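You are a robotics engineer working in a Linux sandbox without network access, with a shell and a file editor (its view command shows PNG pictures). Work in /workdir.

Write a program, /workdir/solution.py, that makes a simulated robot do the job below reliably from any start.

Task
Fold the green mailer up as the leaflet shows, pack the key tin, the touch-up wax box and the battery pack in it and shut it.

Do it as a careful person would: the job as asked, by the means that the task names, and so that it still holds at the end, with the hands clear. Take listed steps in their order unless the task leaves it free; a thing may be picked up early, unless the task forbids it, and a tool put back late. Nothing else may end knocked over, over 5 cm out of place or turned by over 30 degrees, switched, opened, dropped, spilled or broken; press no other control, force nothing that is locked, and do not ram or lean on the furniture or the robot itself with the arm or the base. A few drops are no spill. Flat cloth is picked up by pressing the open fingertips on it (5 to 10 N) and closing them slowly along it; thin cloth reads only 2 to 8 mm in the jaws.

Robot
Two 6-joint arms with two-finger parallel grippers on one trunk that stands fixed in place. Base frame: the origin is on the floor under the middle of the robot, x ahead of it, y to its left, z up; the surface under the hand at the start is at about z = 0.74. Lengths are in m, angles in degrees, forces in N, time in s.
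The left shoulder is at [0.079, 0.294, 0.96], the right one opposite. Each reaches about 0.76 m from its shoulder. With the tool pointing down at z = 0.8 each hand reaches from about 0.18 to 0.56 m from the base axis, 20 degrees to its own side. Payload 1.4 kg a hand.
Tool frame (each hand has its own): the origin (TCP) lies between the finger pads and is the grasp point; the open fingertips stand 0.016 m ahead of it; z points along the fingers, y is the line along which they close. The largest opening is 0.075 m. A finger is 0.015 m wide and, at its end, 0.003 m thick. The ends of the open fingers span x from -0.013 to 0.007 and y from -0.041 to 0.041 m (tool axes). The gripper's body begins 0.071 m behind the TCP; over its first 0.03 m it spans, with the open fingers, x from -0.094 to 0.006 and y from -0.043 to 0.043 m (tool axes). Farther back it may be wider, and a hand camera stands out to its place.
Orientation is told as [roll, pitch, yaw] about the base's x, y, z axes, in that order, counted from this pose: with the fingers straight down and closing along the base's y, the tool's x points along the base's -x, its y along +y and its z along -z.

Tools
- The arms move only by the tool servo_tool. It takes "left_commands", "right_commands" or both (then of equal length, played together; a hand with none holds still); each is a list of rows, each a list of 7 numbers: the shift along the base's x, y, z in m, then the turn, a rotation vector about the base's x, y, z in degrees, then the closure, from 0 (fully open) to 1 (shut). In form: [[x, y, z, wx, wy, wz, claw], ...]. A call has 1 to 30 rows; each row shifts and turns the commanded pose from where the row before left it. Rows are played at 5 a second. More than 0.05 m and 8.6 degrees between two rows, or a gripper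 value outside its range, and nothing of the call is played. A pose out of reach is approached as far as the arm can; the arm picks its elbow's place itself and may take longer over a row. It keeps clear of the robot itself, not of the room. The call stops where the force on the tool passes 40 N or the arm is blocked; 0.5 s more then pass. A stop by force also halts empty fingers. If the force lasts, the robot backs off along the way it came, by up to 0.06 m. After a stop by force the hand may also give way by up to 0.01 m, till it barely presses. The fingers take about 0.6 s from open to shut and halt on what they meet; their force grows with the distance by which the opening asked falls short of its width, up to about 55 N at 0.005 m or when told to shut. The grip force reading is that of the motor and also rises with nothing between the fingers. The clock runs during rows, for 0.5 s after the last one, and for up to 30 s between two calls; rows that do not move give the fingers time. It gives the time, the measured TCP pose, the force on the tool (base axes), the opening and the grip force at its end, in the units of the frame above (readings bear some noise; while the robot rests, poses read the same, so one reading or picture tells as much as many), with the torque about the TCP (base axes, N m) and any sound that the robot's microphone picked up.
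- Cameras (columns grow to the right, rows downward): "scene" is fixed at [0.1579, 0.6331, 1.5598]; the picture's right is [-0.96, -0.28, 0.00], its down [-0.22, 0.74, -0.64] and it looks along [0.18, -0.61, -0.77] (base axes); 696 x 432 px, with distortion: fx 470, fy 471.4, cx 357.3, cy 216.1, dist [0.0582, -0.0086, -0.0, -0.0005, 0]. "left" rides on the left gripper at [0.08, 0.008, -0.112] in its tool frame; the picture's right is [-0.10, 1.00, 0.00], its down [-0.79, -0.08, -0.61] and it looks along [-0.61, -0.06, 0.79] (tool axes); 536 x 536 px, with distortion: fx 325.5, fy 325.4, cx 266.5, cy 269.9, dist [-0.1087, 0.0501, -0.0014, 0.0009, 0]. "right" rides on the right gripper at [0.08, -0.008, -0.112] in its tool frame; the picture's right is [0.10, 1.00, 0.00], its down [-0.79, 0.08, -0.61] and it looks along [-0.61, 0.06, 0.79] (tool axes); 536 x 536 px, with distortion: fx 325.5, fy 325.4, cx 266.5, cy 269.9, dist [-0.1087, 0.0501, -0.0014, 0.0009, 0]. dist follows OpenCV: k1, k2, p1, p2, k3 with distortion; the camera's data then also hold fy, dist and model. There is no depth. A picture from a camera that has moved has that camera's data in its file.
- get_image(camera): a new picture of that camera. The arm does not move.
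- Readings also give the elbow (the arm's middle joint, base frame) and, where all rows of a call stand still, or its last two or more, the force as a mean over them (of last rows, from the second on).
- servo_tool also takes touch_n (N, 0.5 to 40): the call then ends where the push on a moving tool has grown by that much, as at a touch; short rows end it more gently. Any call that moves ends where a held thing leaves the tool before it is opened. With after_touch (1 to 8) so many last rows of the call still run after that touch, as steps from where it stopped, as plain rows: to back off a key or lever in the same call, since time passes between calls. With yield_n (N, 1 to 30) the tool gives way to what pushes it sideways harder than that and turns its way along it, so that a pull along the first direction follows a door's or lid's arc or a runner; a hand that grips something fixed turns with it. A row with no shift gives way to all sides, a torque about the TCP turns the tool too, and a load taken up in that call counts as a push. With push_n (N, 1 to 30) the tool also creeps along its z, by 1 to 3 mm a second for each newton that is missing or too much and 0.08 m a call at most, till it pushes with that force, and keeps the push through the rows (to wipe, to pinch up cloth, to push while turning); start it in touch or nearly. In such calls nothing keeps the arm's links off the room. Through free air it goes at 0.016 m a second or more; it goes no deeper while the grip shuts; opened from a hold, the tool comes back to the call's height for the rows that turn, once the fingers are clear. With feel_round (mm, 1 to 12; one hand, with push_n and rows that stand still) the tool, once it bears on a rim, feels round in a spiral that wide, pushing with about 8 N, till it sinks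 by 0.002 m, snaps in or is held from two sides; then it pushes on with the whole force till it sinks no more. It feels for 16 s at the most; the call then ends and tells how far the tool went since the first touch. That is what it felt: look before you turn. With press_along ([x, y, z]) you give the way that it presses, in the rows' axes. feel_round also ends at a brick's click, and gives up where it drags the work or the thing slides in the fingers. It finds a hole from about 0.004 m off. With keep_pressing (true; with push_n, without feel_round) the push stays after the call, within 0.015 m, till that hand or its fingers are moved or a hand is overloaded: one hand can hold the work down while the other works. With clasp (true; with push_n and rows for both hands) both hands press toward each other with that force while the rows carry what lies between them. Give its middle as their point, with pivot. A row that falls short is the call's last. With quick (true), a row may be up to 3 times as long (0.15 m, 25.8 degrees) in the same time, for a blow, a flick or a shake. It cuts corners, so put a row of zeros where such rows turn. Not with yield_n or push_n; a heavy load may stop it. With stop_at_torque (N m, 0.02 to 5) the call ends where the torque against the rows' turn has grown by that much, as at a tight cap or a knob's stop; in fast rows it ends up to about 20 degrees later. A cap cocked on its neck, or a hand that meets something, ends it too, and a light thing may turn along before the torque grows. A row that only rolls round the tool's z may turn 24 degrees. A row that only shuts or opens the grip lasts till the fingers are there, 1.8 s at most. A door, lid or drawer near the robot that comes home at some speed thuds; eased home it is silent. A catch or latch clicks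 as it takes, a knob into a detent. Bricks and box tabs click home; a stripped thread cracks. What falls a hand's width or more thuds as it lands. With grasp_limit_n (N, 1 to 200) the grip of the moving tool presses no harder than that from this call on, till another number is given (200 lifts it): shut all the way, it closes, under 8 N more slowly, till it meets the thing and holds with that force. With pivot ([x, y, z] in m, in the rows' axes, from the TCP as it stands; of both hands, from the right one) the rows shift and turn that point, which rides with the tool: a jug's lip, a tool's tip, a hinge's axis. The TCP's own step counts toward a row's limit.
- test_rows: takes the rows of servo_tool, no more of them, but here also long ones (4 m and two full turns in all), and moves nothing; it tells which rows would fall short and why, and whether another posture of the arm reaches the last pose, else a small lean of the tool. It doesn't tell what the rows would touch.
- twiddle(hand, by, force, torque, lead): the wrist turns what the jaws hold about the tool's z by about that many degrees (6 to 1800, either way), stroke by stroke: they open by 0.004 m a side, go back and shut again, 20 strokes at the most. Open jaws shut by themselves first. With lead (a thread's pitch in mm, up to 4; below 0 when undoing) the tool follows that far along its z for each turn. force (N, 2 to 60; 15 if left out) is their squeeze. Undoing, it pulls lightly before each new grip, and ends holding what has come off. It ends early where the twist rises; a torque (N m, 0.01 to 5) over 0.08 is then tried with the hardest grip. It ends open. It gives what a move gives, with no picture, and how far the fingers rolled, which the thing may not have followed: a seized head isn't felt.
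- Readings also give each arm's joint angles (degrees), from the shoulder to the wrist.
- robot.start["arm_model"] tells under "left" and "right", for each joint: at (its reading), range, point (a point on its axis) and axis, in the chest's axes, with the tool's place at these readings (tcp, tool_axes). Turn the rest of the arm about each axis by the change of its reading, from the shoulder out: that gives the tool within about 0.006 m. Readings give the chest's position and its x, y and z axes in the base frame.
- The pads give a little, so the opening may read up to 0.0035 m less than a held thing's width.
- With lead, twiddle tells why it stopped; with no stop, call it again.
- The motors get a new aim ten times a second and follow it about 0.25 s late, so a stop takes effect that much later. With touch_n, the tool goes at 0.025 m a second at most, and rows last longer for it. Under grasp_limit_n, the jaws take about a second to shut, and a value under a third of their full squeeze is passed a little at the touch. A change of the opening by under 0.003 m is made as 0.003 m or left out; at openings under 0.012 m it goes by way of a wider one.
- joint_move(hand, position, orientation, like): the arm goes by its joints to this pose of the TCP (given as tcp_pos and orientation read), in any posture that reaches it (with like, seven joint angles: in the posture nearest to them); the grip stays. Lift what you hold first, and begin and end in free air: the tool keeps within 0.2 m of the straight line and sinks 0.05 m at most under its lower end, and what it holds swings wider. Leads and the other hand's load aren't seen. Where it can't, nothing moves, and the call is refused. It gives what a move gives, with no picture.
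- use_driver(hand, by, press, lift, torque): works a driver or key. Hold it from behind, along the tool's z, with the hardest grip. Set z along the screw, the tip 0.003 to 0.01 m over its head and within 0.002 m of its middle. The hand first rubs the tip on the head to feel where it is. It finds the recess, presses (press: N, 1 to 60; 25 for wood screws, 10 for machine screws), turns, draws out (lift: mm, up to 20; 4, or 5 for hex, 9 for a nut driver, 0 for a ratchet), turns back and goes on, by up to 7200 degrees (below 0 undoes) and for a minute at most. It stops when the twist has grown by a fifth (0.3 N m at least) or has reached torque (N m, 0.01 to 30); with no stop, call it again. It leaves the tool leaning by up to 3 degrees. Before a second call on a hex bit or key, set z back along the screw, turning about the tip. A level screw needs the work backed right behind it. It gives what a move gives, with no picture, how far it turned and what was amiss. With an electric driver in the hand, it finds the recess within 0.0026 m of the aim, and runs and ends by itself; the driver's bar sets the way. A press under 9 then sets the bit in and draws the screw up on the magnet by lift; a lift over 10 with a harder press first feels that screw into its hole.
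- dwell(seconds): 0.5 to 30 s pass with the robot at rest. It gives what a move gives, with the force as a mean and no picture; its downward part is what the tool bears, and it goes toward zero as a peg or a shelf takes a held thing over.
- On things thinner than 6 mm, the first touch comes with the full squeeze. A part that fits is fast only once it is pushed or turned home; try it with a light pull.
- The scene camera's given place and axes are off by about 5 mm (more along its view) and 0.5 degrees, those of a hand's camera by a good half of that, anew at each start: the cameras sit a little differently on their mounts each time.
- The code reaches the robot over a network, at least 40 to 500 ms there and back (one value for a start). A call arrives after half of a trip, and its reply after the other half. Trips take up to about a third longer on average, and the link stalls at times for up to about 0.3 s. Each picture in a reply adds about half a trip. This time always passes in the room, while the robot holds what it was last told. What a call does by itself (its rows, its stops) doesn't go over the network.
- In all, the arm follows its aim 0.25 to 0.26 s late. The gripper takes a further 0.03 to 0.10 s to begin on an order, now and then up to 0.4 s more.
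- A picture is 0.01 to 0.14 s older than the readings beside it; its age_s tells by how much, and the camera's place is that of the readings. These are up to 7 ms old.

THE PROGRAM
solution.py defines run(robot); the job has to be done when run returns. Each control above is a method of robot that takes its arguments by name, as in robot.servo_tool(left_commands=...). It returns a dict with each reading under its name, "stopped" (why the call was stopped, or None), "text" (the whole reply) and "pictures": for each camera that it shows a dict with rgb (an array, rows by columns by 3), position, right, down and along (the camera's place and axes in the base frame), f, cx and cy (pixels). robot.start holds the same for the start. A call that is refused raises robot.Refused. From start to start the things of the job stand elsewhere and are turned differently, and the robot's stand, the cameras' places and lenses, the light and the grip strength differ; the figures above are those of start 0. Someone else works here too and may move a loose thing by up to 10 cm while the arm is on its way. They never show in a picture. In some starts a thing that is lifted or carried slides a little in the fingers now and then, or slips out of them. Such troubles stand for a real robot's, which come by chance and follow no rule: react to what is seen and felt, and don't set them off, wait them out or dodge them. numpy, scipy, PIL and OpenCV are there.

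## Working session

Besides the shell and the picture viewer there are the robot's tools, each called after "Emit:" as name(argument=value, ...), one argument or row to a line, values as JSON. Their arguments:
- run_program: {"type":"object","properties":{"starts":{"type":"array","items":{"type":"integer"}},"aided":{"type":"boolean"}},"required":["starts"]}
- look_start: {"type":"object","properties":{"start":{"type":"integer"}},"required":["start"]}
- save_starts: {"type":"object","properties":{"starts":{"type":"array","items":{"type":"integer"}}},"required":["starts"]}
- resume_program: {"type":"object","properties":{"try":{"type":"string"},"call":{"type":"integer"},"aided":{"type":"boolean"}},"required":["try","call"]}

Start 0 reads:
time: 0.0
left_tcp_pos: [0.3403, 0.2006, 0.952]
left_orientation: [-0.5, -0.2, -0.2]
left_contact_force: [-0.2, -0.6, -0.6]
left_ft_torque: [-0.01, -0.01, 0.02]
left_finger_gap: 0.075
left_grasp_force: 0.0
left_joint angles: [16.9, 14.7, 0.0, 94.4, 70.7, 89.6, 16.6]
left_elbow: [0.143, 0.2749, 1.215]
right_tcp_pos: [0.3223, -0.0881, 0.9522]
right_orientation: [0.4, -0.1, 0.2]
right_contact_force: [-0.6, 0.6, -0.2]
right_ft_torque: [0.02, 0.0, -0.03]
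right_finger_gap: 0.075
right_grasp_force: 0.1
right_joint angles: [34.6, 22.1, 0.0, 84.5, 73.1, 89.7, 34.4]
right_elbow: [0.1579, -0.232, 1.2049]
chest position: [0.0001, 0.0, 0.96]
chest axes: [[1.0, 0.0, 0.0], [0.0, 1.0, 0.0], [0.0, 0.0, 1.0]]
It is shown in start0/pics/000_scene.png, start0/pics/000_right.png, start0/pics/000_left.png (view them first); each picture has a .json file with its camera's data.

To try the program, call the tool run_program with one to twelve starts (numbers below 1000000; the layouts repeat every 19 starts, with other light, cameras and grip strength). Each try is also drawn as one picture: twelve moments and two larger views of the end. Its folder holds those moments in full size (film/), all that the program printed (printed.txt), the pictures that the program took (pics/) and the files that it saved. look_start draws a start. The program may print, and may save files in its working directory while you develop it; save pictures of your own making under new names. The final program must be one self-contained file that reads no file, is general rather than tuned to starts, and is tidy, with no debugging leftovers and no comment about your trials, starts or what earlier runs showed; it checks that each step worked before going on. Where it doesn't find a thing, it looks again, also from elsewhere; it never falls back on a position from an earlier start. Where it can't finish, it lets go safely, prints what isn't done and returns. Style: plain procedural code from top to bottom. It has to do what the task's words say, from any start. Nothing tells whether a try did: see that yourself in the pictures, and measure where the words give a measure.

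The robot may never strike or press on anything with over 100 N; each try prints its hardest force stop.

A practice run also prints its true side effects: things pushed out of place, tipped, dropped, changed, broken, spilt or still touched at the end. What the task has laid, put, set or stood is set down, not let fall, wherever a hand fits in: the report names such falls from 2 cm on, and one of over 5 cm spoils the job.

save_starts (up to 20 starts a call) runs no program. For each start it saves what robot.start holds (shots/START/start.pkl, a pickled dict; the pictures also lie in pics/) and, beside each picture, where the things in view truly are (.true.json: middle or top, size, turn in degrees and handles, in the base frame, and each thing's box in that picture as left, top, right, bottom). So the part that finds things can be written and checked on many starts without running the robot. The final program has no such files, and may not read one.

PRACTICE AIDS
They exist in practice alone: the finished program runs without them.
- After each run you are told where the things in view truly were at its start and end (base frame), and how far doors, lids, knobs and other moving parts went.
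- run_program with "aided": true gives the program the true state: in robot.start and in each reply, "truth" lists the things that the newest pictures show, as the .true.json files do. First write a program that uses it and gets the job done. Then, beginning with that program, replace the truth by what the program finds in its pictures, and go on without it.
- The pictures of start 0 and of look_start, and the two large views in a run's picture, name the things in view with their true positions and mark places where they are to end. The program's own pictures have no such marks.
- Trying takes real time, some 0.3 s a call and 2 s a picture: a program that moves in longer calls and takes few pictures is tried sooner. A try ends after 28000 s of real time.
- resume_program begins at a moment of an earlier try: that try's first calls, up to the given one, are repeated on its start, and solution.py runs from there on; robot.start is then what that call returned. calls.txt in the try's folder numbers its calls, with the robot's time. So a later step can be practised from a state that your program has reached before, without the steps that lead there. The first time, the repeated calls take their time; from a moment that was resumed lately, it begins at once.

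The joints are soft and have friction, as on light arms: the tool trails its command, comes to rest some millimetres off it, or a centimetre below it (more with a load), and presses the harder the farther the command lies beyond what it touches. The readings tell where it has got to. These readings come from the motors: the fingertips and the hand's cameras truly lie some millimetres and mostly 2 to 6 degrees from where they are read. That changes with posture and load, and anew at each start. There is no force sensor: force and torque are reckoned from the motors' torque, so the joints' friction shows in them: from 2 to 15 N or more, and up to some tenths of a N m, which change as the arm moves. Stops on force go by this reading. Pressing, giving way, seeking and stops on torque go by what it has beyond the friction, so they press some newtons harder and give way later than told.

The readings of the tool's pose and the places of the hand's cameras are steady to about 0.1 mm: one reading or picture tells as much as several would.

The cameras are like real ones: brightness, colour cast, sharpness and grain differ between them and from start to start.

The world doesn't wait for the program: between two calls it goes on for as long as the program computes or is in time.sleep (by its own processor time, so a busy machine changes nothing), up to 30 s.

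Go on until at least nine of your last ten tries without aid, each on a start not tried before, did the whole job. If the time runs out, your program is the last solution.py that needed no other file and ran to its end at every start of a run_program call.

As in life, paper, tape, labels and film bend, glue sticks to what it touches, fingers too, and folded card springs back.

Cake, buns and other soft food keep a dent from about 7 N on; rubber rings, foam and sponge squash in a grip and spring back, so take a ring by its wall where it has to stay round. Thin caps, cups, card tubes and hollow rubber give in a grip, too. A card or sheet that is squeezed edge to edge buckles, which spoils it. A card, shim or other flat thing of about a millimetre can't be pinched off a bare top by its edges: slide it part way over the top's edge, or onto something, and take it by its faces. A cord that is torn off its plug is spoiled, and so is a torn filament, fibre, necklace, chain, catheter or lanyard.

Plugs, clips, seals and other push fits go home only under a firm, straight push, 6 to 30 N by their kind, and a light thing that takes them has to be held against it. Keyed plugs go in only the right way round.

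```bash
cd /workdir && ls -laR . | head -50 && cat start0/pics/*.json; nproc; free -g; python3 -c "import numpy, scipy, cv2, PIL; print(numpy.__version__, scipy.__version__, cv2.__version__, PIL.__version__)"; python3 --version
```

```text
.:
total 16
drwxr-xr-x  4 agent agent 4096 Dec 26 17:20 .
drwxr-xr-x 22 root  root  4096 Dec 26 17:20 ..
drwxr-xr-x  2 agent agent 4096 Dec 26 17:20 pics
drwxr-xr-x  3 agent agent 4096 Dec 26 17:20 start0

./pics:
total 8
drwxr-xr-x 2 agent agent 4096 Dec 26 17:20 .
drwxr-xr-x 4 agent agent 4096 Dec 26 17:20 ..

./start0:
total 12
drwxr-xr-x 3 agent agent 4096 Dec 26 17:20 .
drwxr-xr-x 4 agent agent 4096 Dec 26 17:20 ..
drwxr-xr-x 2 agent agent 4096 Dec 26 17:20 pics

./start0/pics:
total 1028
drwxr-xr-x 2 agent agent   4096 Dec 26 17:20 .
drwxr-xr-x 3 agent agent   4096 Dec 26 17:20 ..
-rw-r--r-- 1 agent agent    279 Jan  1  1970 000_left.json
-rw-r--r-- 1 agent agent 322748 Jan  1  1970 000_left.png
-rw-r--r-- 1 agent agent    277 Jan  1  1970 000_right.json
-rw-r--r-- 1 agent agent 330268 Jan  1  1970 000_right.png
-rw-r--r-- 1 agent agent    275 Jan  1  1970 000_scene.json
-rw-r--r-- 1 agent agent 376767 Jan  1  1970 000_scene.png
{"position": [0.2601, 0.2091, 1.0627], "right": [0.1012, 0.9949, -0.0082], "down": [0.7837, -0.0747, 0.6167], "along": [0.6129, -0.0689, -0.7872], "f": 325.5, "cx": 266.5, "cy": 269.9, "fy": 325.4, "dist": [-0.1087, 0.0501, -0.0014, 0.0009, 0], "model": "radial", "age_s": 0.105}{"position": [0.2421, -0.0967, 1.063], "right": [-0.1015, 0.9948, 0.0064], "down": [0.7844, 0.0761, 0.6155], "along": [0.6119, 0.0675, -0.7881], "f": 325.5, "cx": 266.5, "cy": 269.9, "fy": 325.4, "dist": [-0.1087, 0.0501, -0.0014, 0.0009, 0], "model": "radial", "age_s": 0.118}{"position": [0.1579, 0.6331, 1.5598], "right": [-0.9599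, -0.2805, 0.0], "down": [-0.2165, 0.7408, -0.6359], "along": [0.1783, -0.6103, -0.7718], "f": 470.0, "cx": 357.3, "cy": 216.1, "fy": 471.4, "dist": [0.0582, -0.0086, -0.0, -0.0005, 0], "model": "radial", "age_s": 0.11}2
               total        used        free      shared  buff/cache   available
Mem:               3           0           3           0           0           3
Swap:              0           0           0
2.3.5 1.16.1 4.12.0 12.3.0
Python 3.13.15
```

View /workdir/start0/pics/000_scene.png

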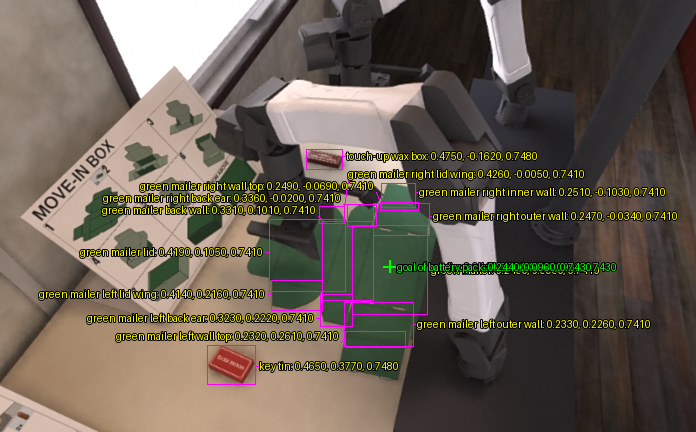

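View /workdir/start0/pics/000_right.png

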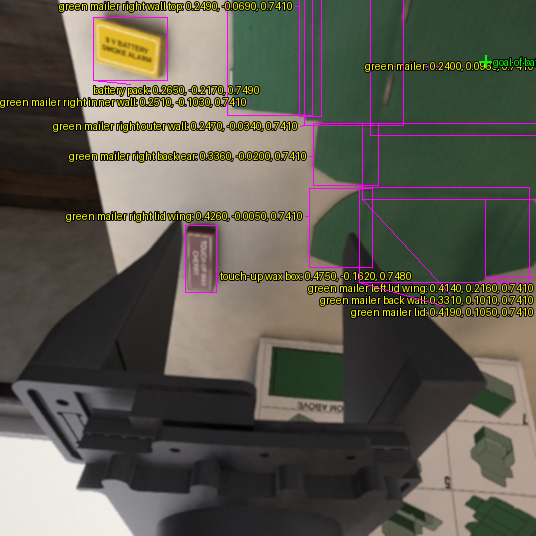

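View /workdir/start0/pics/000_left.png

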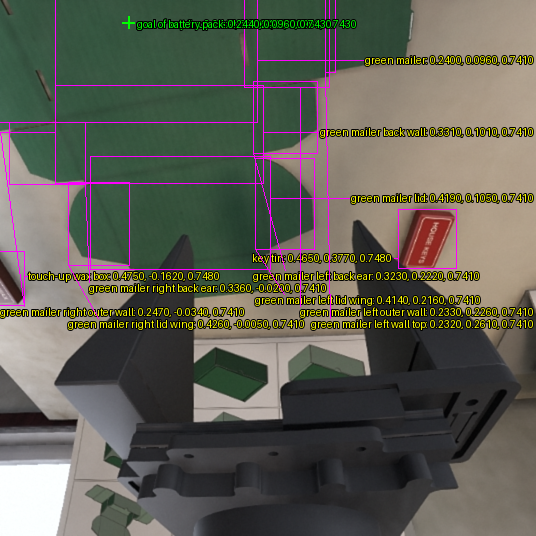

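Emit:
save_starts(
  starts=[0,1,2,3,4,5,6,7,8,9,10,11,12,13,14,15,16,17,18],
)

```text
shots/0: start.pkl, pics/000_scene.true.json, pics/000_right.true.json, pics/000_left.true.json
shots/1: start.pkl, pics/000_scene.true.json, pics/000_right.true.json, pics/000_left.true.json
shots/2: start.pkl, pics/000_scene.true.json, pics/000_right.true.json, pics/000_left.true.json
shots/3: start.pkl, pics/000_scene.true.json, pics/000_right.true.json, pics/000_left.true.json
shots/4: start.pkl, pics/000_scene.true.json, pics/000_right.true.json, pics/000_left.true.json
shots/5: start.pkl, pics/000_scene.true.json, pics/000_right.true.json, pics/000_left.true.json
shots/6: start.pkl, pics/000_scene.true.json, pics/000_right.true.json, pics/000_left.true.json
shots/7: start.pkl, pics/000_scene.true.json, pics/000_right.true.json, pics/000_left.true.json
shots/8: start.pkl, pics/000_scene.true.json, pics/000_right.true.json, pics/000_left.true.json
shots/9: start.pkl, pics/000_scene.true.json, pics/000_right.true.json, pics/000_left.true.json
shots/10: start.pkl, pics/000_scene.true.json, pics/000_right.true.json, pics/000_left.true.json
shots/11: start.pkl, pics/000_scene.true.json, pics/000_right.true.json, pics/000_left.true.json
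shots/12: start.pkl, pics/000_scene.true.json, pics/000_right.true.json, pics/000_left.true.json
shots/13: start.pkl, pics/000_scene.true.json, pics/000_right.true.json, pics/000_left.true.json
shots/14: start.pkl, pics/000_scene.true.json, pics/000_right.true.json, pics/000_left.true.json
shots/15: start.pkl, pics/000_scene.true.json, pics/000_right.true.json, pics/000_left.true.json
shots/16: start.pkl, pics/000_scene.true.json, pics/000_right.true.json, pics/000_left.true.json
shots/17: start.pkl, pics/000_scene.true.json, pics/000_right.true.json, pics/000_left.true.json
shots/18: start.pkl, pics/000_scene.true.json, pics/000_right.true.json, pics/000_left.true.json
```

```bash
cd /workdir && ls -R shots/0 && cat shots/0/pics/000_scene.true.json && python3 -c "
import pickle
s=pickle.load(open('shots/0/start.pkl','rb'))
for k,v in s.items():
    if k=='pictures':
        for c,p in v.items(): print(c,{a:(b.shape if hasattr(b,'shape') and a=='rgb' else b) for a,b in p.items()})
    else: print(k,':',v)
"
```

```text
shots/0:
pics
start.pkl

shots/0/pics:
000_left.json
000_left.png
000_left.true.json
000_right.json
000_right.png
000_right.true.json
000_scene.json
000_scene.png
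000_scene.true.json
{"time_s": 0.0, "things": [{"name": "green mailer", "centre": [0.24, 0.096, 0.741], "size": [0.196, 0.118, 0.003], "yaw": -87.0, "tilt": 0, "foot_top_z": [0.74, 0.743], "box": [352, 225, 427, 314]}, {"name": "key tin", "centre": [0.465, 0.377, 0.748], "size": [0.07, 0.042, 0.016], "yaw": -8.0, "tilt": 0, "foot_top_z": [0.74, 0.756], "box": [207, 345, 255, 384]}, {"name": "green mailer inside", "top": [0.244, 0.096, 0.743], "size": [0.152, 0.091], "yaw": -87.0}, {"name": "touch-up wax box", "centre": [0.475, -0.162, 0.748], "size": [0.085, 0.032, 0.016], "yaw": -1.0, "tilt": 0, "foot_top_z": [0.74, 0.756], "box": [306, 149, 342, 169]}, {"name": "battery pack", "centre": [0.265, -0.217, 0.749], "size": [0.052, 0.03, 0.018], "yaw": 80.0, "tilt": 0, "foot_top_z": [0.74, 0.758]}, {"name": "green mailer left back ear", "centre": [0.323, 0.222, 0.741], "handles": [[0.318, 0.242, 0.741]], "moves": "turns", "axis": [1.0, 0.05, 0.0], "pivot": [0.326, 0.195, 0.741], "now": 0.0, "shut_open": [90.0, 0.0], "box": [320, 294, 352, 326]}, {"name": "green mailer right inner wall", "centre": [0.251, -0.103, 0.741], "handles": [[0.252, -0.126, 0.741]], "moves": "turns", "axis": [-1.0, -0.05, 0.0], "pivot": [0.249, -0.072, 0.741], "now": 0.0, "shut_open": [90.0, 0.0], "box": [381, 183, 415, 207]}, {"name": "green mailer right back ear", "centre": [0.336, -0.02, 0.741], "handles": [[0.333, -0.041, 0.741]], "moves": "turns", "axis": [-1.0, -0.05, 0.0], "pivot": [0.336, 0.006, 0.741], "now": 0.0, "shut_open": [90.0, 0.0], "box": [347, 204, 376, 226]}, {"name": "green mailer left lid wing", "centre": [0.414, 0.216, 0.741], "handles": [[0.425, 0.239, 0.741]], "moves": "turns", "axis": [1.0, 0.05, 0.0], "pivot": [0.413, 0.192, 0.741], "now": 0.0, "shut_open": [90.0, 0.0], "box":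 [271, 280, 322, 310]}, {"name": "green mailer right wall top", "centre": [0.249, -0.069, 0.741], "moves": "turns", "axis": [-1.0, -0.05, 0.0], "pivot": [0.249, -0.065, 0.741], "now": 0.0, "shut_open": [90.0, 0.0], "box": [380, 202, 418, 210]}, {"name": "green mailer right outer wall", "centre": [0.247, -0.034, 0.741], "moves": "turns", "axis": [-1.0, -0.05, 0.0], "pivot": [0.245, -0.002, 0.741], "now": -0.0, "shut_open": [90.0, 0.0], "box": [373, 203, 429, 235]}, {"name": "green mailer back wall", "centre": [0.331, 0.101, 0.741], "moves": "turns", "axis": [0.05, -1.0, 0.0], "pivot": [0.299, 0.099, 0.741], "now": -0.0, "shut_open": [90.0, 0.0], "box": [322, 221, 373, 300]}, {"name": "green mailer left outer wall", "centre": [0.233, 0.226, 0.741], "moves": "turns", "axis": [1.0, 0.05, 0.0], "pivot": [0.235, 0.194, 0.741], "now": -0.0, "shut_open": [90.0, 0.0], "box": [344, 302, 413, 346]}, {"name": "green mailer left wall top", "centre": [0.232, 0.261, 0.741], "moves": "turns", "axis": [1.0, 0.05, 0.0], "pivot": [0.232, 0.257, 0.741], "now": 0.0, "shut_open": [90.0, 0.0], "box": [345, 331, 405, 347]}, {"name": "green mailer lid", "centre": [0.419, 0.105, 0.741], "moves": "turns", "axis": [0.05, -1.0, 0.0], "pivot": [0.362, 0.102, 0.741], "now": -0.0, "shut_open": [90.0, 0.0], "box": [269, 219, 345, 291]}, {"name": "green mailer right lid wing", "centre": [0.426, -0.005, 0.741], "handles": [[0.439, -0.027, 0.741]], "moves": "turns", "axis": [-1.0, -0.05, 0.0], "pivot": [0.422, 0.018, 0.741], "now": 0.0, "shut_open": [90.0, 0.0], "box": [319, 206, 344, 223]}]}stopped : None
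text : time: 0.0
left_tcp_pos: [0.3403, 0.2006, 0.952]
left_orientation: [-0.5, -0.2, -0.2]
left_contact_force: [-0.2, -0.6, -0.6]
left_ft_torque: [-0.01, -0.01, 0.02]
left_finger_gap: 0.075
left_grasp_force: 0.0
left_joint angles: [16.9, 14.7, 0.0, 94.4, 70.7, 89.6, 16.6]
left_elbow: [0.143, 0.2749, 1.215]
right_tcp_pos: [0.3223, -0.0881, 0.9522]
right_orientation: [0.4, -0.1, 0.2]
right_contact_force: [-0.6, 0.6, -0.2]
right_ft_torque: [0.02, 0.0, -0.03]
right_finger_gap: 0.075
right_grasp_force: 0.1
right_joint angles: [34.6, 22.1, 0.0, 84.5, 73.1, 89.7, 34.4]
right_elbow: [0.1579, -0.232, 1.2049]
chest position: [0.0001, 0.0, 0.96]
chest axes: [[1.0, 0.0, 0.0], [0.0, 1.0, 0.0], [0.0, 0.0, 1.0]]
time : 0.0
left_tcp_pos : [0.3403, 0.2006, 0.952]
left_orientation : [-0.5, -0.2, -0.2]
left_contact_force : [-0.2, -0.6, -0.6]
left_ft_torque : [-0.01, -0.01, 0.02]
left_finger_gap : 0.075
left_grasp_force : 0.0
left_joint angles : [16.9, 14.7, 0.0, 94.4, 70.7, 89.6, 16.6]
left_elbow : [0.143, 0.2749, 1.215]
right_tcp_pos : [0.3223, -0.0881, 0.9522]
right_orientation : [0.4, -0.1, 0.2]
right_contact_force : [-0.6, 0.6, -0.2]
right_ft_torque : [0.02, 0.0, -0.03]
right_finger_gap : 0.075
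right_grasp_force : 0.1
right_joint angles : [34.6, 22.1, 0.0, 84.5, 73.1, 89.7, 34.4]
right_elbow : [0.1579, -0.232, 1.2049]
chest position : [0.0001, 0.0, 0.96]
chest axes : [[1.0, 0.0, 0.0], [0.0, 1.0, 0.0], [0.0, 0.0, 1.0]]
scene {'position': array([0.1579, 0.6331, 1.5598]), 'right': array([-0.9599, -0.2805,  0.    ]), 'down': array([-0.2165,  0.7408, -0.6359]), 'along': array([ 0.1783, -0.6103, -0.7718]), 'f': 470.0, 'cx': 357.3, 'cy': 216.1, 'fy': 471.4, 'dist': array([ 0.0582, -0.0086, -0.    , -0.0005,  0.    ]), 'model': 'radial', 'age_s': 0.11, 'rgb': (432, 696, 3)}
right {'position': array([ 0.2421, -0.0967,  1.063 ]), 'right': array([-0.1015,  0.9948,  0.0064]), 'down': array([0.7844, 0.0761, 0.6155]), 'along': array([ 0.6119,  0.0675, -0.7881]), 'f': 325.5, 'cx': 266.5, 'cy': 269.9, 'fy': 325.4, 'dist': array([-0.1087,  0.0501, -0.0014,  0.0009,  0.    ]), 'model': 'radial', 'age_s': 0.118, 'rgb': (536, 536, 3)}
left {'position': array([0.2601, 0.2091, 1.0627]), 'right': array([ 0.1012,  0.9949, -0.0082]), 'down': array([ 0.7837, -0.0747,  0.6167]), 'along': array([ 0.6129, -0.0689, -0.7872]), 'f': 325.5, 'cx': 266.5, 'cy': 269.9, 'fy': 325.4, 'dist': array([-0.1087,  0.0501, -0.0014,  0.0009,  0.    ]), 'model': 'radial', 'age_s': 0.105, 'rgb': (536, 536, 3)}
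arm_model : {'left': {'at': [16.89, 14.66, 0.0, 94.36, 70.67, 89.61, 16.65], 'range': [[-148.0, 173.0], [-88.0, 118.0], [0.0, 0.0], [2.0, 175.0], [-88.0, 88.0], [2.0, 178.0], [-118.0, 118.0]], 'point': [[0.06, 0.3, -0.0409], [0.0791, 0.2942, 0.0], [0.0791, 0.2942, 0.0], [0.1431, 0.2748, 0.2554], [0.3834, 0.2018, 0.2323], [0.4216, 0.1902, 0.1585], [0.3839, 0.2014, 0.123]], 'axis': [[0.0, 0.0, -1.0], [0.2905, 0.9569, 0.0], [0.0, 0.0, 0.0], [0.2905, 0.9569, 0.0], [0.2905, 0.9569, 0.0], [0.9568, -0.2905, 0.0056], [-0.0034, 0.0081, 1.0]], 'slides': [False, False, False, False, False, False, False], 'tcp': [0.3404, 0.2005, -0.0081], 'tool_axes': [[-1.0, 0.0042, -0.0034], [0.0043, 1.0, -0.0081], [0.0034, -0.0081, -1.0]]}, 'right': {'at': [34.56, 22.07, 0.0, 84.47, 73.13, 89.72, 34.35], 'range': [[-148.0, 173.0], [-88.0, 118.0], [0.0, 0.0], [2.0, 175.0], [-88.0, 88.0], [2.0, 178.0], [-118.0, 118.0]], 'point': [[0.06, -0.3, -0.0409], [0.0765, -0.2886, 0.0], [0.0765, -0.2886, 0.0], [0.1581, -0.2324, 0.2447], [0.3656, -0.0894, 0.2325], [0.3985, -0.0668, 0.1587], [0.3661, -0.0889, 0.1232]], 'axis': [[0.0, 0.0, 1.0], [-0.5673, 0.8235, 0.0], [0.0, 0.0, 0.0], [-0.5673, 0.8235, 0.0], [-0.5673, 0.8235, 0.0], [-0.8235, -0.5673, -0.006], [0.0022, 0.0073, -1.0]], 'slides': [False, False, False, False, False, False, False], 'tcp': [0.3223, -0.0881, -0.0079], 'tool_axes': [[-1.0, -0.0037, -0.0022], [-0.0037, 1.0, 0.0073], [0.0022, 0.0073, -1.0]]}}
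```

```bash
cd /workdir && mkdir -p v && python3 -c "
from PIL import Image
im=Image.open('shots/0/pics/000_scene.png'); im.resize((im.width*2,im.height*2),Image.LANCZOS).save('v/s0.png')
W=Image.new('RGB',(696*3,432*4))
for i in range(12):
    W.paste(Image.open(f'shots/{i}/pics/000_scene.png'),((i%3)*696,(i//3)*432))
W.save('v/all.png')
"
python3 - <<'E'
import json,pickle
for i in range(19):
    d={}
    for c in ['scene','left','right']:
        for t in json.load(open(f'/workdir/shots/{i}/pics/000_{c}.true.json'))['things']:
            d[t['name']]=t
    s=pickle.load(open(f'/workdir/shots/{i}/start.pkl','rb'))
    print(i,[ (n.split()[-1],d[n]['centre'],d[n]['size'],d[n]['yaw']) for n in ['green mailer','key tin','touch-up wax box','battery pack'] if n in d], [n for n in d if not n.startswith('green') and n not in ['key tin','touch-up wax box','battery pack']], s['chest position'], s['pictures']['scene']['position'])
E
```

```text
0 [('mailer', [0.24, 0.096, 0.741], [0.196, 0.118, 0.003], -87.0), ('tin', [0.465, 0.377, 0.748], [0.07, 0.042, 0.016], -8.0), ('box', [0.475, -0.162, 0.748], [0.085, 0.032, 0.016], -1.0), ('pack', [0.265, -0.217, 0.749], [0.052, 0.03, 0.018], 80.0)] [] [0.0001, 0.0, 0.96] [0.1579 0.6331 1.5598]
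1 [('mailer', [0.419, -0.079, 0.741], [0.196, 0.118, 0.003], -77.0), ('tin', [0.563, 0.252, 0.748], [0.07, 0.042, 0.016], -163.0), ('box', [0.633, -0.272, 0.748], [0.085, 0.032, 0.016], -86.0), ('pack', [0.559, -0.3, 0.749], [0.052, 0.03, 0.018], 115.0)] [] [0.0001, 0.0001, 0.96] [0.1949 0.6364 1.3631]
2 [('mailer', [0.29, 0.026, 0.741], [0.196, 0.118, 0.003], -88.0), ('tin', [0.283, 0.321, 0.748], [0.07, 0.042, 0.016], 159.0), ('box', [0.518, -0.183, 0.748], [0.085, 0.032, 0.016], 160.0), ('pack', [0.311, -0.276, 0.749], [0.052, 0.03, 0.018], 158.0)] [] [0.0, -0.0002, 0.9599] [-0.3629 -0.6454  2.2169]
3 [('mailer', [0.325, -0.006, 0.741], [0.196, 0.118, 0.003], -79.0), ('tin', [0.537, 0.262, 0.748], [0.07, 0.042, 0.016], -125.0), ('box', [0.478, -0.2, 0.748], [0.085, 0.032, 0.016], 99.0), ('pack', [0.559, -0.153, 0.749], [0.052, 0.03, 0.018], -157.0)] [] [-0.0, 0.0, 0.9599] [0.1189 0.6342 1.3692]
4 [('mailer', [0.251, -0.054, 0.741], [0.196, 0.118, 0.003], -76.0), ('tin', [0.389, 0.256, 0.748], [0.07, 0.042, 0.016], -6.0), ('box', [0.561, -0.239, 0.748], [0.085, 0.032, 0.016], -22.0), ('pack', [0.558, -0.108, 0.749], [0.052, 0.03, 0.018], 126.0)] [] [-0.0002, -0.0001, 0.9599] [ 0.1645 -0.1441  1.7712]
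5 [('mailer', [0.338, -0.061, 0.741], [0.196, 0.118, 0.003], -76.0), ('tin', [0.561, 0.175, 0.748], [0.07, 0.042, 0.016], -81.0), ('box', [0.254, -0.253, 0.748], [0.085, 0.032, 0.016], 150.0), ('pack', [0.581, -0.269, 0.749], [0.052, 0.03, 0.018], -49.0)] [] [-0.0001, -0.0, 0.9602] [0.286  0.5876 1.4451]
6 [('mailer', [0.41, 0.034, 0.741], [0.196, 0.118, 0.003], -88.0), ('tin', [0.649, 0.24, 0.748], [0.07, 0.042, 0.016], -57.0), ('box', [0.601, -0.185, 0.748], [0.085, 0.032, 0.016], -5.0), ('pack', [0.487, -0.248, 0.749], [0.052, 0.03, 0.018], 87.0)] [] [-0.0, -0.0002, 0.96] [0.2431 0.6225 1.4014]
7 [('mailer', [0.284, -0.075, 0.741], [0.196, 0.118, 0.003], -84.0), ('tin', [0.444, 0.263, 0.748], [0.07, 0.042, 0.016], -27.0), ('box', [0.458, -0.329, 0.748], [0.085, 0.032, 0.016], -148.0), ('pack', [0.281, -0.386, 0.749], [0.052, 0.03, 0.018], 176.0)] [] [0.0001, 0.0001, 0.9602] [-0.0852 -1.3641  1.8324]
8 [('mailer', [0.35, 0.072, 0.741], [0.196, 0.118, 0.003], -79.0), ('tin', [0.437, 0.3, 0.748], [0.07, 0.042, 0.016], 98.0), ('box', [0.473, -0.161, 0.748], [0.085, 0.032, 0.016], 15.0), ('pack', [0.489, -0.242, 0.749], [0.052, 0.03, 0.018], 154.0)] [] [0.0, -0.0, 0.9601] [ 0.1763 -0.5454  1.6023]
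9 [('mailer', [0.359, -0.065, 0.741], [0.196, 0.118, 0.003], -111.0), ('tin', [0.607, 0.198, 0.748], [0.07, 0.042, 0.016], -10.0), ('box', [0.598, -0.312, 0.748], [0.085, 0.032, 0.016], -135.0), ('pack', [0.377, -0.333, 0.749], [0.052, 0.03, 0.018], -64.0)] [] [-0.0, -0.0001, 0.96] [0.1049 0.8555 1.6433]
10 [('mailer', [0.248, -0.031, 0.741], [0.196, 0.118, 0.003], -77.0), ('tin', [0.493, 0.276, 0.748], [0.07, 0.042, 0.016], 50.0), ('box', [0.393, -0.243, 0.748], [0.085, 0.032, 0.016], -107.0), ('pack', [0.555, -0.208, 0.749], [0.052, 0.03, 0.018], 45.0)] [] [-0.0001, 0.0001, 0.96] [0.1297 0.127  1.7446]
11 [('mailer', [0.28, -0.023, 0.741], [0.196, 0.118, 0.003], -67.0), ('tin', [0.53, 0.272, 0.748], [0.07, 0.042, 0.016], 130.0), ('box', [0.592, -0.139, 0.748], [0.085, 0.032, 0.016], 19.0), ('pack', [0.508, -0.135, 0.749], [0.052, 0.03, 0.018], 75.0)] [] [-0.0001, 0.0001, 0.9597] [0.2468 0.7987 1.3795]
12 [('mailer', [0.429, -0.018, 0.741], [0.196, 0.118, 0.003], -75.0), ('tin', [0.425, 0.297, 0.748], [0.07, 0.042, 0.016], 59.0), ('box', [0.636, -0.228, 0.748], [0.085, 0.032, 0.016], 6.0), ('pack', [0.34, -0.29, 0.749], [0.052, 0.03, 0.018], -138.0)] [] [0.0002, -0.0001, 0.9601] [0.0592 0.8846 1.6295]
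13 [('mailer', [0.474, 0.061, 0.741], [0.196, 0.118, 0.003], -125.0), ('tin', [0.701, 0.202, 0.748], [0.07, 0.042, 0.016], -72.0), ('box', [0.633, -0.235, 0.748], [0.085, 0.032, 0.016], 163.0), ('pack', [0.516, -0.231, 0.749], [0.052, 0.03, 0.018], 73.0)] [] [-0.0001, 0.0001, 0.96] [0.2409 0.5857 1.3905]
14 [('mailer', [0.418, 0.091, 0.741], [0.196, 0.118, 0.003], -86.0), ('tin', [0.619, 0.364, 0.748], [0.07, 0.042, 0.016], -122.0), ('box', [0.583, -0.169, 0.748], [0.085, 0.032, 0.016], 126.0), ('pack', [0.332, -0.146, 0.749], [0.052, 0.03, 0.018], -42.0)] [] [0.0, -0.0001, 0.9599] [0.2513 0.7647 1.4338]
15 [('mailer', [0.426, 0.031, 0.741], [0.196, 0.118, 0.003], -98.0), ('tin', [0.575, 0.237, 0.748], [0.07, 0.042, 0.016], 2.0), ('box', [0.56, -0.241, 0.748], [0.085, 0.032, 0.016], 52.0), ('pack', [0.501, -0.328, 0.749], [0.052, 0.03, 0.018], 19.0)] [] [-0.0, -0.0, 0.96] [ 0.2795 -0.625   1.6518]
16 [('mailer', [0.297, -0.061, 0.741], [0.196, 0.118, 0.003], -105.0), ('tin', [0.462, 0.174, 0.748], [0.07, 0.042, 0.016], 67.0), ('box', [0.586, -0.296, 0.748], [0.085, 0.032, 0.016], 82.0), ('pack', [0.458, -0.311, 0.749], [0.052, 0.03, 0.018], -120.0)] [] [0.0, 0.0, 0.9601] [-0.0188 -0.9689  1.6176]
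17 [('mailer', [0.275, 0.04, 0.741], [0.196, 0.118, 0.003], -116.0), ('tin', [0.507, 0.244, 0.748], [0.07, 0.042, 0.016], 173.0), ('box', [0.524, -0.217, 0.748], [0.085, 0.032, 0.016], -100.0), ('pack', [0.334, -0.269, 0.749], [0.052, 0.03, 0.018], -168.0)] [] [0.0001, -0.0, 0.9599] [0.1473 0.6603 1.3962]
18 [('mailer', [0.29, 0.095, 0.741], [0.196, 0.118, 0.003], -95.0), ('tin', [0.507, 0.317, 0.748], [0.07, 0.042, 0.016], -162.0), ('box', [0.47, -0.107, 0.748], [0.085, 0.032, 0.016], 175.0), ('pack', [0.427, -0.229, 0.749], [0.052, 0.03, 0.018], -115.0)] [] [-0.0, 0.0, 0.96] [ 0.1975 -0.2079  1.6802]
```

View /workdir/v/s0.png

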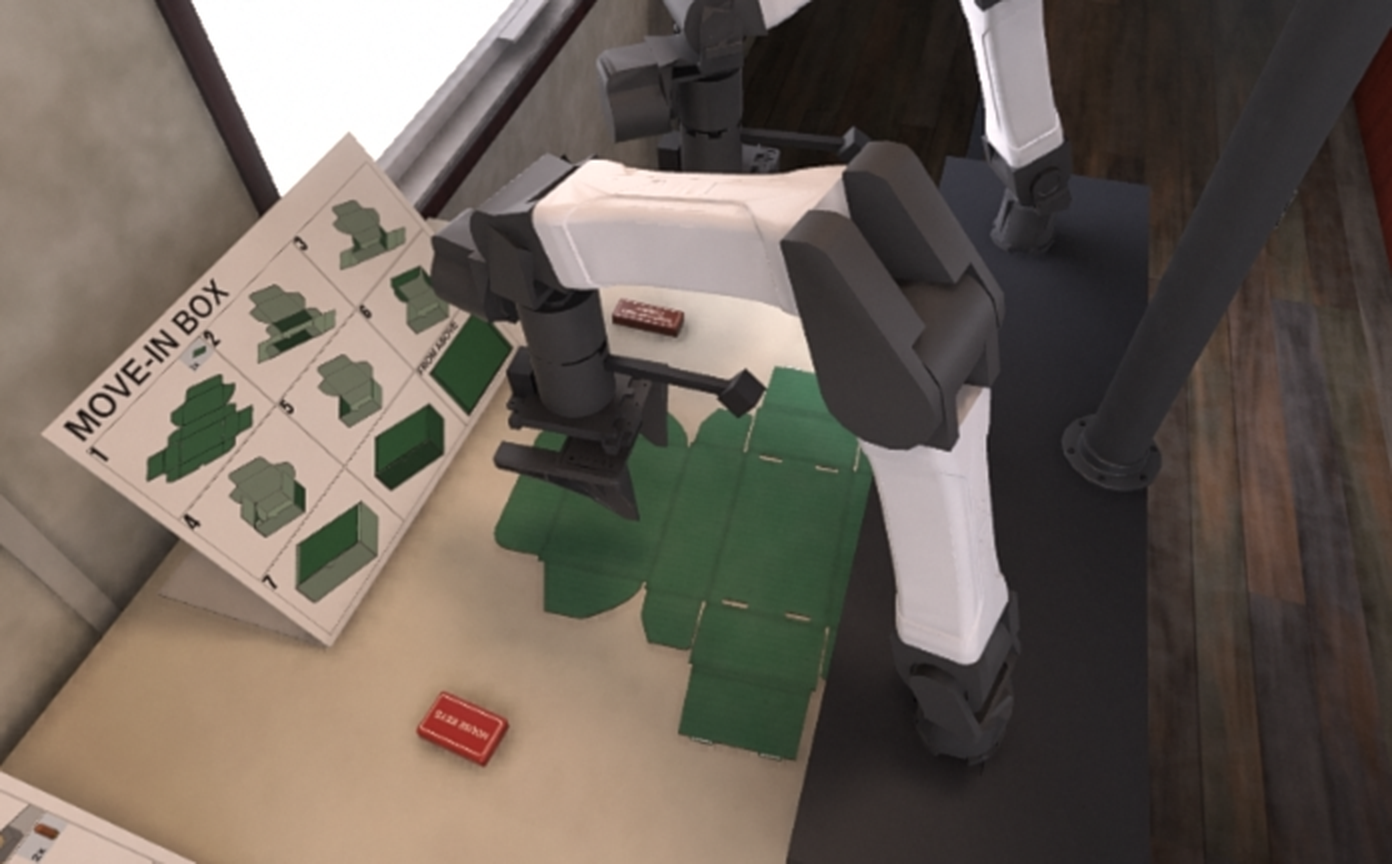

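View /workdir/v/all.png

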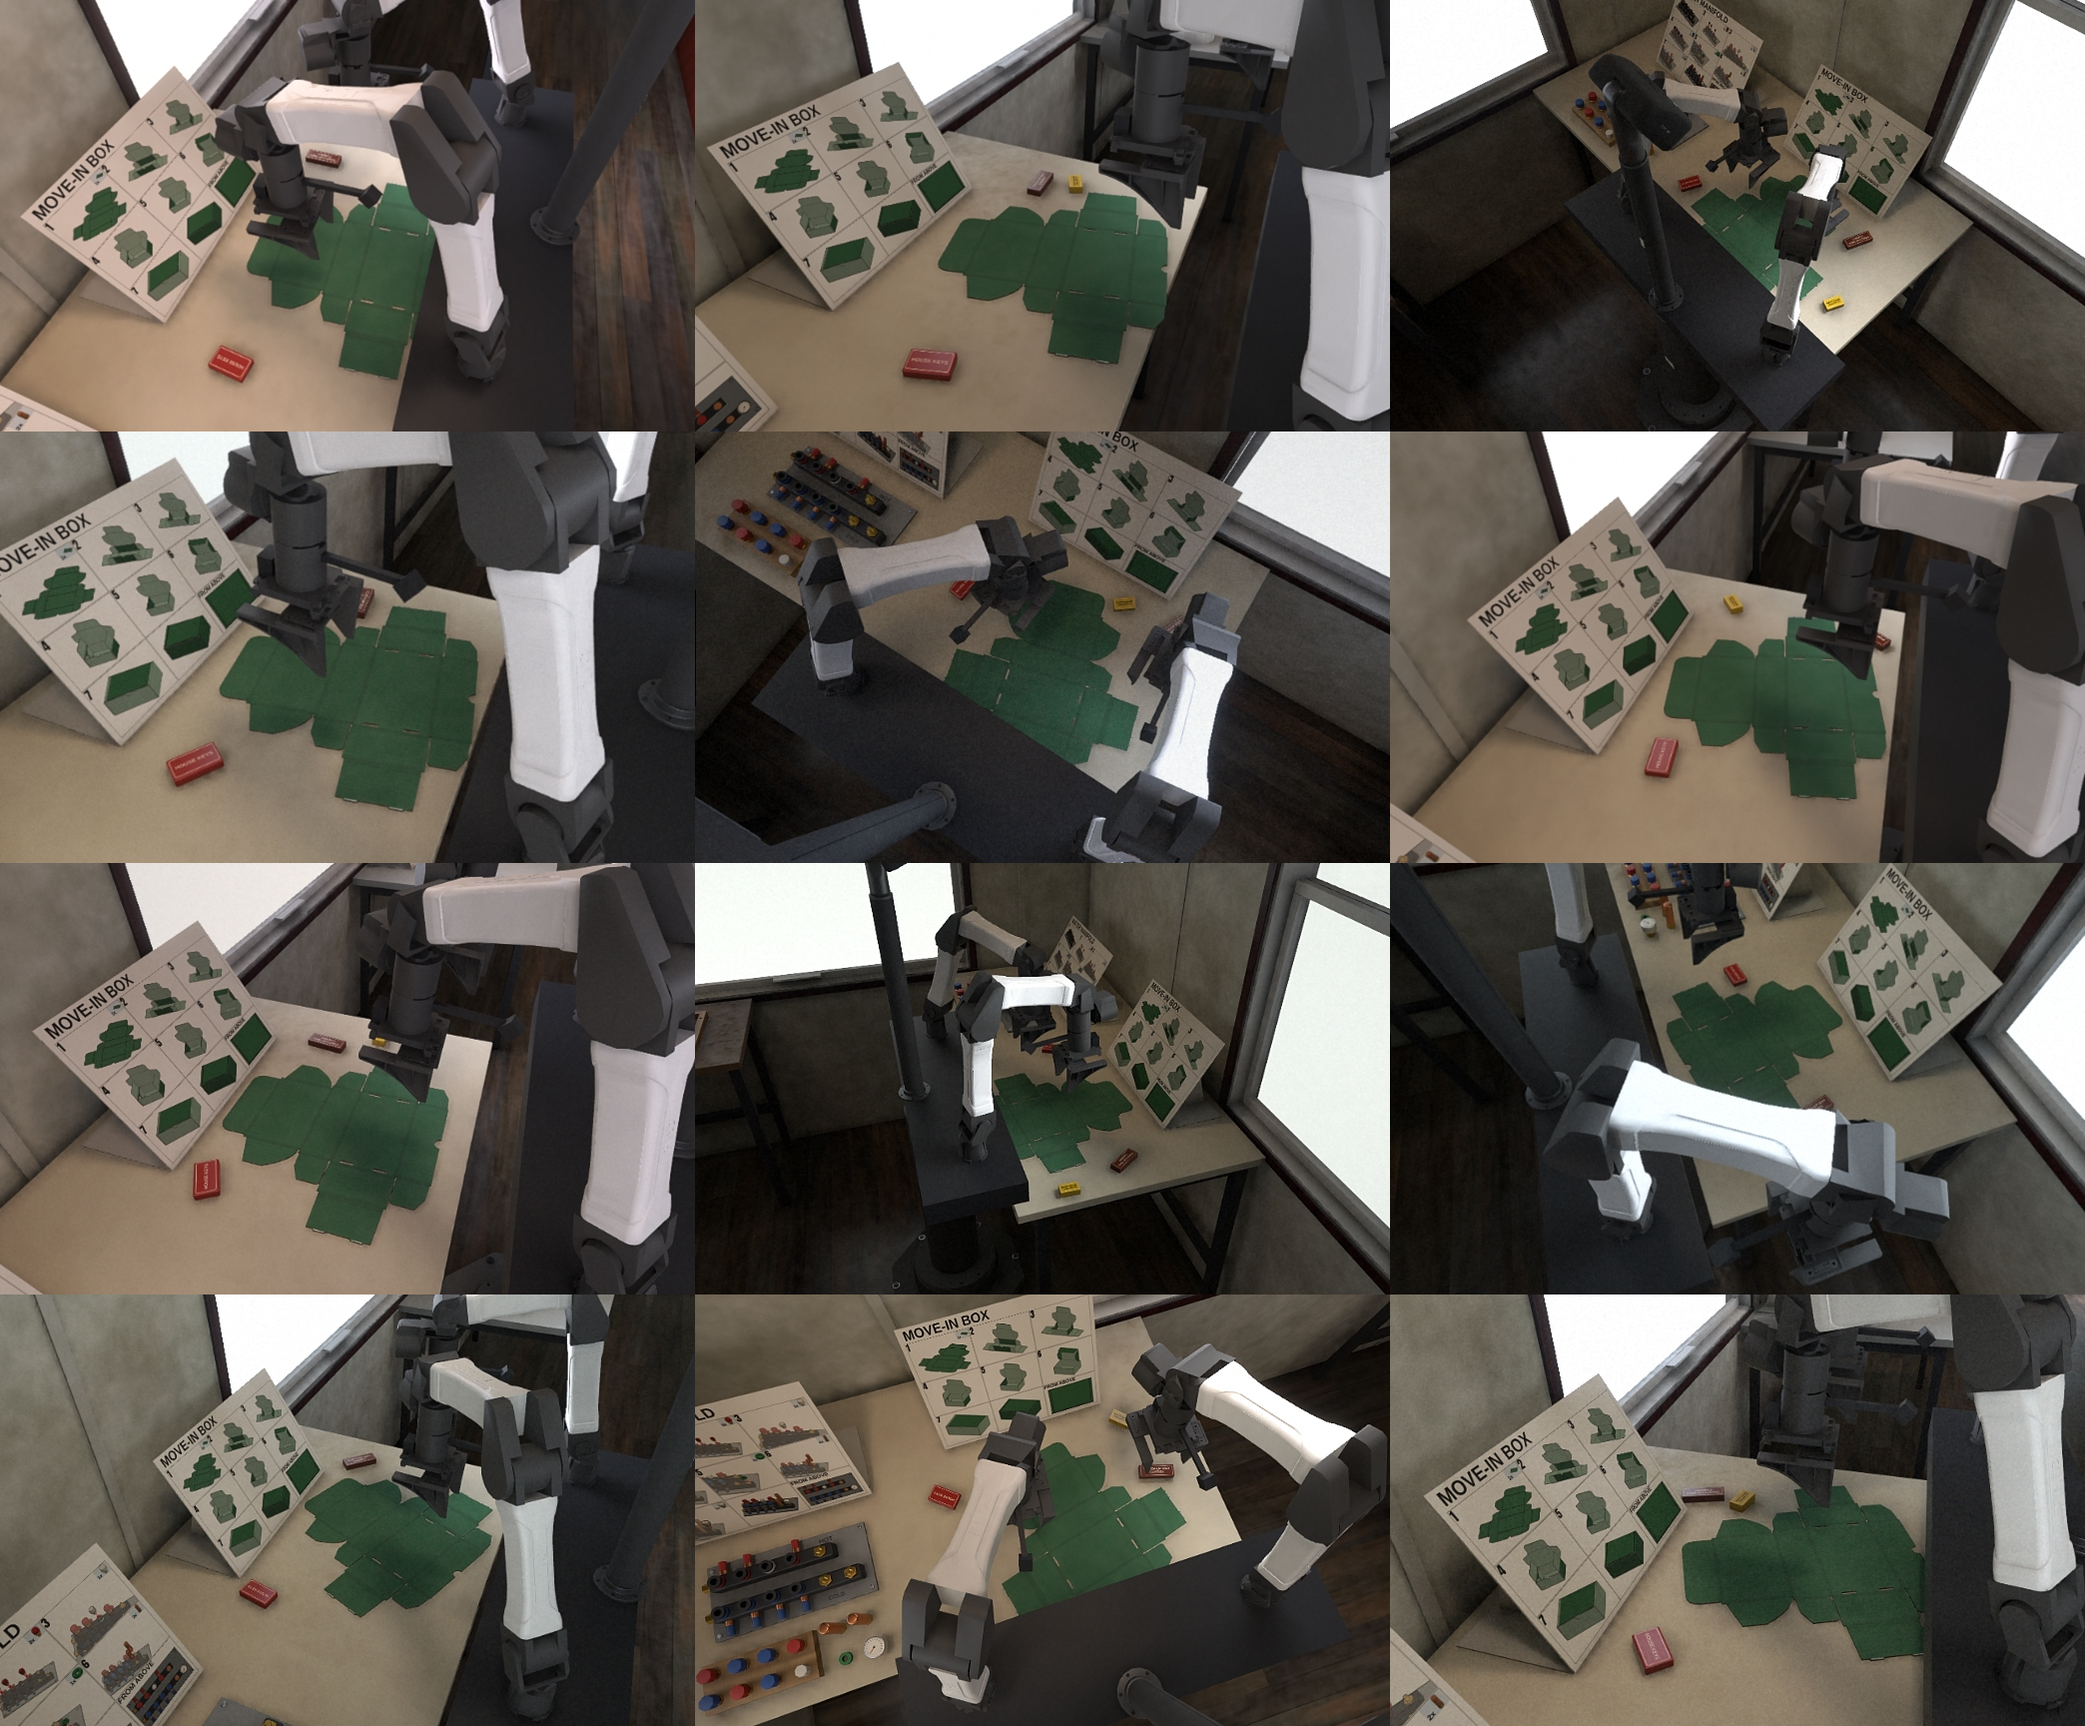

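```bash
cd /workdir && python3 -c "
from PIL import Image
im=Image.open('shots/1/pics/000_scene.png').crop((0,50,290,320)); im.resize((im.width*5,im.height*5),Image.BICUBIC).save('v/leaf.png')
"
python3 - <<'E'
import json,pickle
for i in [1,13]:
    d={}
    for c in ['scene','left','right']:
        for t in json.load(open(f'/workdir/shots/{i}/pics/000_{c}.true.json'))['things']:
            d[t['name']]=t
    for n,t in d.items():
        t.pop('box',None); print(t)
E
```

```text
{'name': 'green mailer', 'centre': [0.419, -0.079, 0.741], 'size': [0.196, 0.118, 0.003], 'yaw': -77.0, 'tilt': 0, 'foot_top_z': [0.74, 0.743]}
{'name': 'key tin', 'centre': [0.563, 0.252, 0.748], 'size': [0.07, 0.042, 0.016], 'yaw': -163.0, 'tilt': 0, 'foot_top_z': [0.74, 0.756]}
{'name': 'green mailer inside', 'top': [0.423, -0.078, 0.743], 'size': [0.152, 0.091], 'yaw': -77.0}
{'name': 'touch-up wax box', 'centre': [0.633, -0.272, 0.748], 'size': [0.085, 0.032, 0.016], 'yaw': -86.0, 'tilt': 0, 'foot_top_z': [0.74, 0.756]}
{'name': 'battery pack', 'centre': [0.559, -0.3, 0.749], 'size': [0.052, 0.03, 0.018], 'yaw': 115.0, 'tilt': 0, 'foot_top_z': [0.74, 0.758]}
{'name': 'green mailer left front ear', 'centre': [0.305, 0.019, 0.741], 'handles': [[0.304, 0.04, 0.741]], 'moves': 'turns', 'axis': [0.97, 0.23, 0.0], 'pivot': [0.309, -0.007, 0.741], 'now': -0.0, 'shut_open': [90.0, 0.0]}
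{'name': 'green mailer left wall top', 'centre': [0.382, 0.082, 0.741], 'moves': 'turns', 'axis': [0.97, 0.23, 0.0], 'pivot': [0.383, 0.078, 0.741], 'now': 0.0, 'shut_open': [90.0, 0.0]}
{'name': 'green mailer left inner wall', 'centre': [0.374, 0.115, 0.741], 'handles': [[0.369, 0.138, 0.741]], 'moves': 'turns', 'axis': [0.97, 0.23, 0.0], 'pivot': [0.381, 0.085, 0.741], 'now': 0.0, 'shut_open': [90.0, 0.0]}
{'name': 'green mailer left outer wall', 'centre': [0.39, 0.048, 0.741], 'moves': 'turns', 'axis': [0.97, 0.23, 0.0], 'pivot': [0.397, 0.017, 0.741], 'now': -0.0, 'shut_open': [90.0, 0.0]}
{'name': 'green mailer front wall', 'centre': [0.331, -0.099, 0.741], 'moves': 'turns', 'axis': [-0.23, 0.97, 0.0], 'pivot': [0.362, -0.092, 0.741], 'now': 0.0, 'shut_open': [90.0, 0.0]}
{'name': 'green mailer left back ear', 'centre': [0.479, 0.06, 0.741], 'handles': [[0.47, 0.079, 0.741]], 'moves': 'turns', 'axis': [0.97, 0.23, 0.0], 'pivot': [0.487, 0.035, 0.741], 'now': 0.0, 'shut_open': [90.0, 0.0]}
{'name': 'green mailer back wall', 'centre': [0.508, -0.058, 0.741], 'moves': 'turns', 'axis': [0.23, -0.97, 0.0], 'pivot': [0.477, -0.065, 0.741], 'now': -0.0, 'shut_open': [90.0, 0.0]}
{'name': 'green mailer right front ear', 'centre': [0.36, -0.217, 0.741], 'handles': [[0.368, -0.236, 0.741]], 'moves': 'turns', 'axis': [-0.97, -0.23, 0.0], 'pivot': [0.352, -0.192, 0.741], 'now': -0.0, 'shut_open': [90.0, 0.0]}
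{'name': 'green mailer left lid wing', 'centre': [0.57, 0.07, 0.741], 'handles': [[0.576, 0.095, 0.741]], 'moves': 'turns', 'axis': [0.97, 0.23, 0.0], 'pivot': [0.573, 0.046, 0.741], 'now': 0.0, 'shut_open': [90.0, 0.0]}
{'name': 'green mailer right inner wall', 'centre': [0.464, -0.273, 0.741], 'handles': [[0.47, -0.295, 0.741]], 'moves': 'turns', 'axis': [-0.97, -0.23, 0.0], 'pivot': [0.457, -0.242, 0.741], 'now': 0.0, 'shut_open': [90.0, 0.0]}
{'name': 'green mailer right outer wall', 'centre': [0.449, -0.205, 0.741], 'moves': 'turns', 'axis': [-0.97, -0.23, 0.0], 'pivot': [0.442, -0.174, 0.741], 'now': -0.0, 'shut_open': [90.0, 0.0]}
{'name': 'green mailer', 'centre': [0.474, 0.061, 0.741], 'size': [0.196, 0.118, 0.003], 'yaw': -125.0, 'tilt': 0, 'foot_top_z': [0.74, 0.743]}
{'name': 'key tin', 'centre': [0.701, 0.202, 0.748], 'size': [0.07, 0.042, 0.016], 'yaw': -72.0, 'tilt': 0, 'foot_top_z': [0.74, 0.756]}
{'name': 'green mailer inside', 'top': [0.477, 0.058, 0.743], 'size': [0.152, 0.091], 'yaw': -125.0}
{'name': 'touch-up wax box', 'centre': [0.633, -0.235, 0.748], 'size': [0.085, 0.032, 0.016], 'yaw': 163.0, 'tilt': 0, 'foot_top_z': [0.74, 0.756]}
{'name': 'battery pack', 'centre': [0.516, -0.231, 0.749], 'size': [0.052, 0.03, 0.018], 'yaw': 73.0, 'tilt': 0, 'foot_top_z': [0.74, 0.758]}
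{'name': 'green mailer front wall', 'centre': [0.4, 0.113, 0.741], 'moves': 'turns', 'axis': [0.58, 0.82, 0.0], 'pivot': [0.426, 0.095, 0.741], 'now': 0.0, 'shut_open': [90.0, 0.0]}
{'name': 'green mailer right front ear', 'centre': [0.331, 0.013, 0.741], 'handles': [[0.323, -0.006, 0.741]], 'moves': 'turns', 'axis': [-0.82, 0.58, 0.0], 'pivot': [0.345, 0.036, 0.741], 'now': -0.0, 'shut_open': [90.0, 0.0]}
{'name': 'green mailer left front ear', 'centre': [0.471, 0.211, 0.741], 'handles': [[0.486, 0.226, 0.741]], 'moves': 'turns', 'axis': [0.82, -0.58, 0.0], 'pivot': [0.454, 0.191, 0.741], 'now': -0.0, 'shut_open': [90.0, 0.0]}
{'name': 'green mailer right outer wall', 'centre': [0.399, -0.046, 0.741], 'moves': 'turns', 'axis': [-0.82, 0.58, 0.0], 'pivot': [0.417, -0.02, 0.741], 'now': -0.0, 'shut_open': [90.0, 0.0]}
{'name': 'green mailer right wall top', 'centre': [0.379, -0.074, 0.741], 'moves': 'turns', 'axis': [-0.82, 0.58, 0.0], 'pivot': [0.381, -0.071, 0.741], 'now': 0.0, 'shut_open': [90.0, 0.0]}
{'name': 'green mailer right inner wall', 'centre': [0.359, -0.102, 0.741], 'handles': [[0.346, -0.121, 0.741]], 'moves': 'turns', 'axis': [-0.82, 0.58, 0.0], 'pivot': [0.377, -0.077, 0.741], 'now': 0.0, 'shut_open': [90.0, 0.0]}
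{'name': 'green mailer left outer wall', 'centre': [0.549, 0.167, 0.741], 'moves': 'turns', 'axis': [0.82, -0.58, 0.0], 'pivot': [0.531, 0.141, 0.741], 'now': -0.0, 'shut_open': [90.0, 0.0]}
{'name': 'green mailer back wall', 'centre': [0.548, 0.008, 0.741], 'moves': 'turns', 'axis': [-0.58, -0.82, 0.0], 'pivot': [0.522, 0.027, 0.741], 'now': -0.0, 'shut_open': [90.0, 0.0]}
{'name': 'green mailer left wall top', 'centre': [0.569, 0.195, 0.741], 'moves': 'turns', 'axis': [0.82, -0.58, 0.0], 'pivot': [0.567, 0.193, 0.741], 'now': 0.0, 'shut_open': [90.0, 0.0]}
{'name': 'green mailer right back ear', 'centre': [0.477, -0.09, 0.741], 'handles': [[0.462, -0.104, 0.741]], 'moves': 'turns', 'axis': [-0.82, 0.58, 0.0], 'pivot': [0.494, -0.069, 0.741], 'now': 0.0, 'shut_open': [90.0, 0.0]}
{'name': 'green mailer left inner wall', 'centre': [0.589, 0.223, 0.741], 'handles': [[0.602, 0.242, 0.741]], 'moves': 'turns', 'axis': [0.82, -0.58, 0.0], 'pivot': [0.571, 0.198, 0.741], 'now': 0.0, 'shut_open': [90.0, 0.0]}
```

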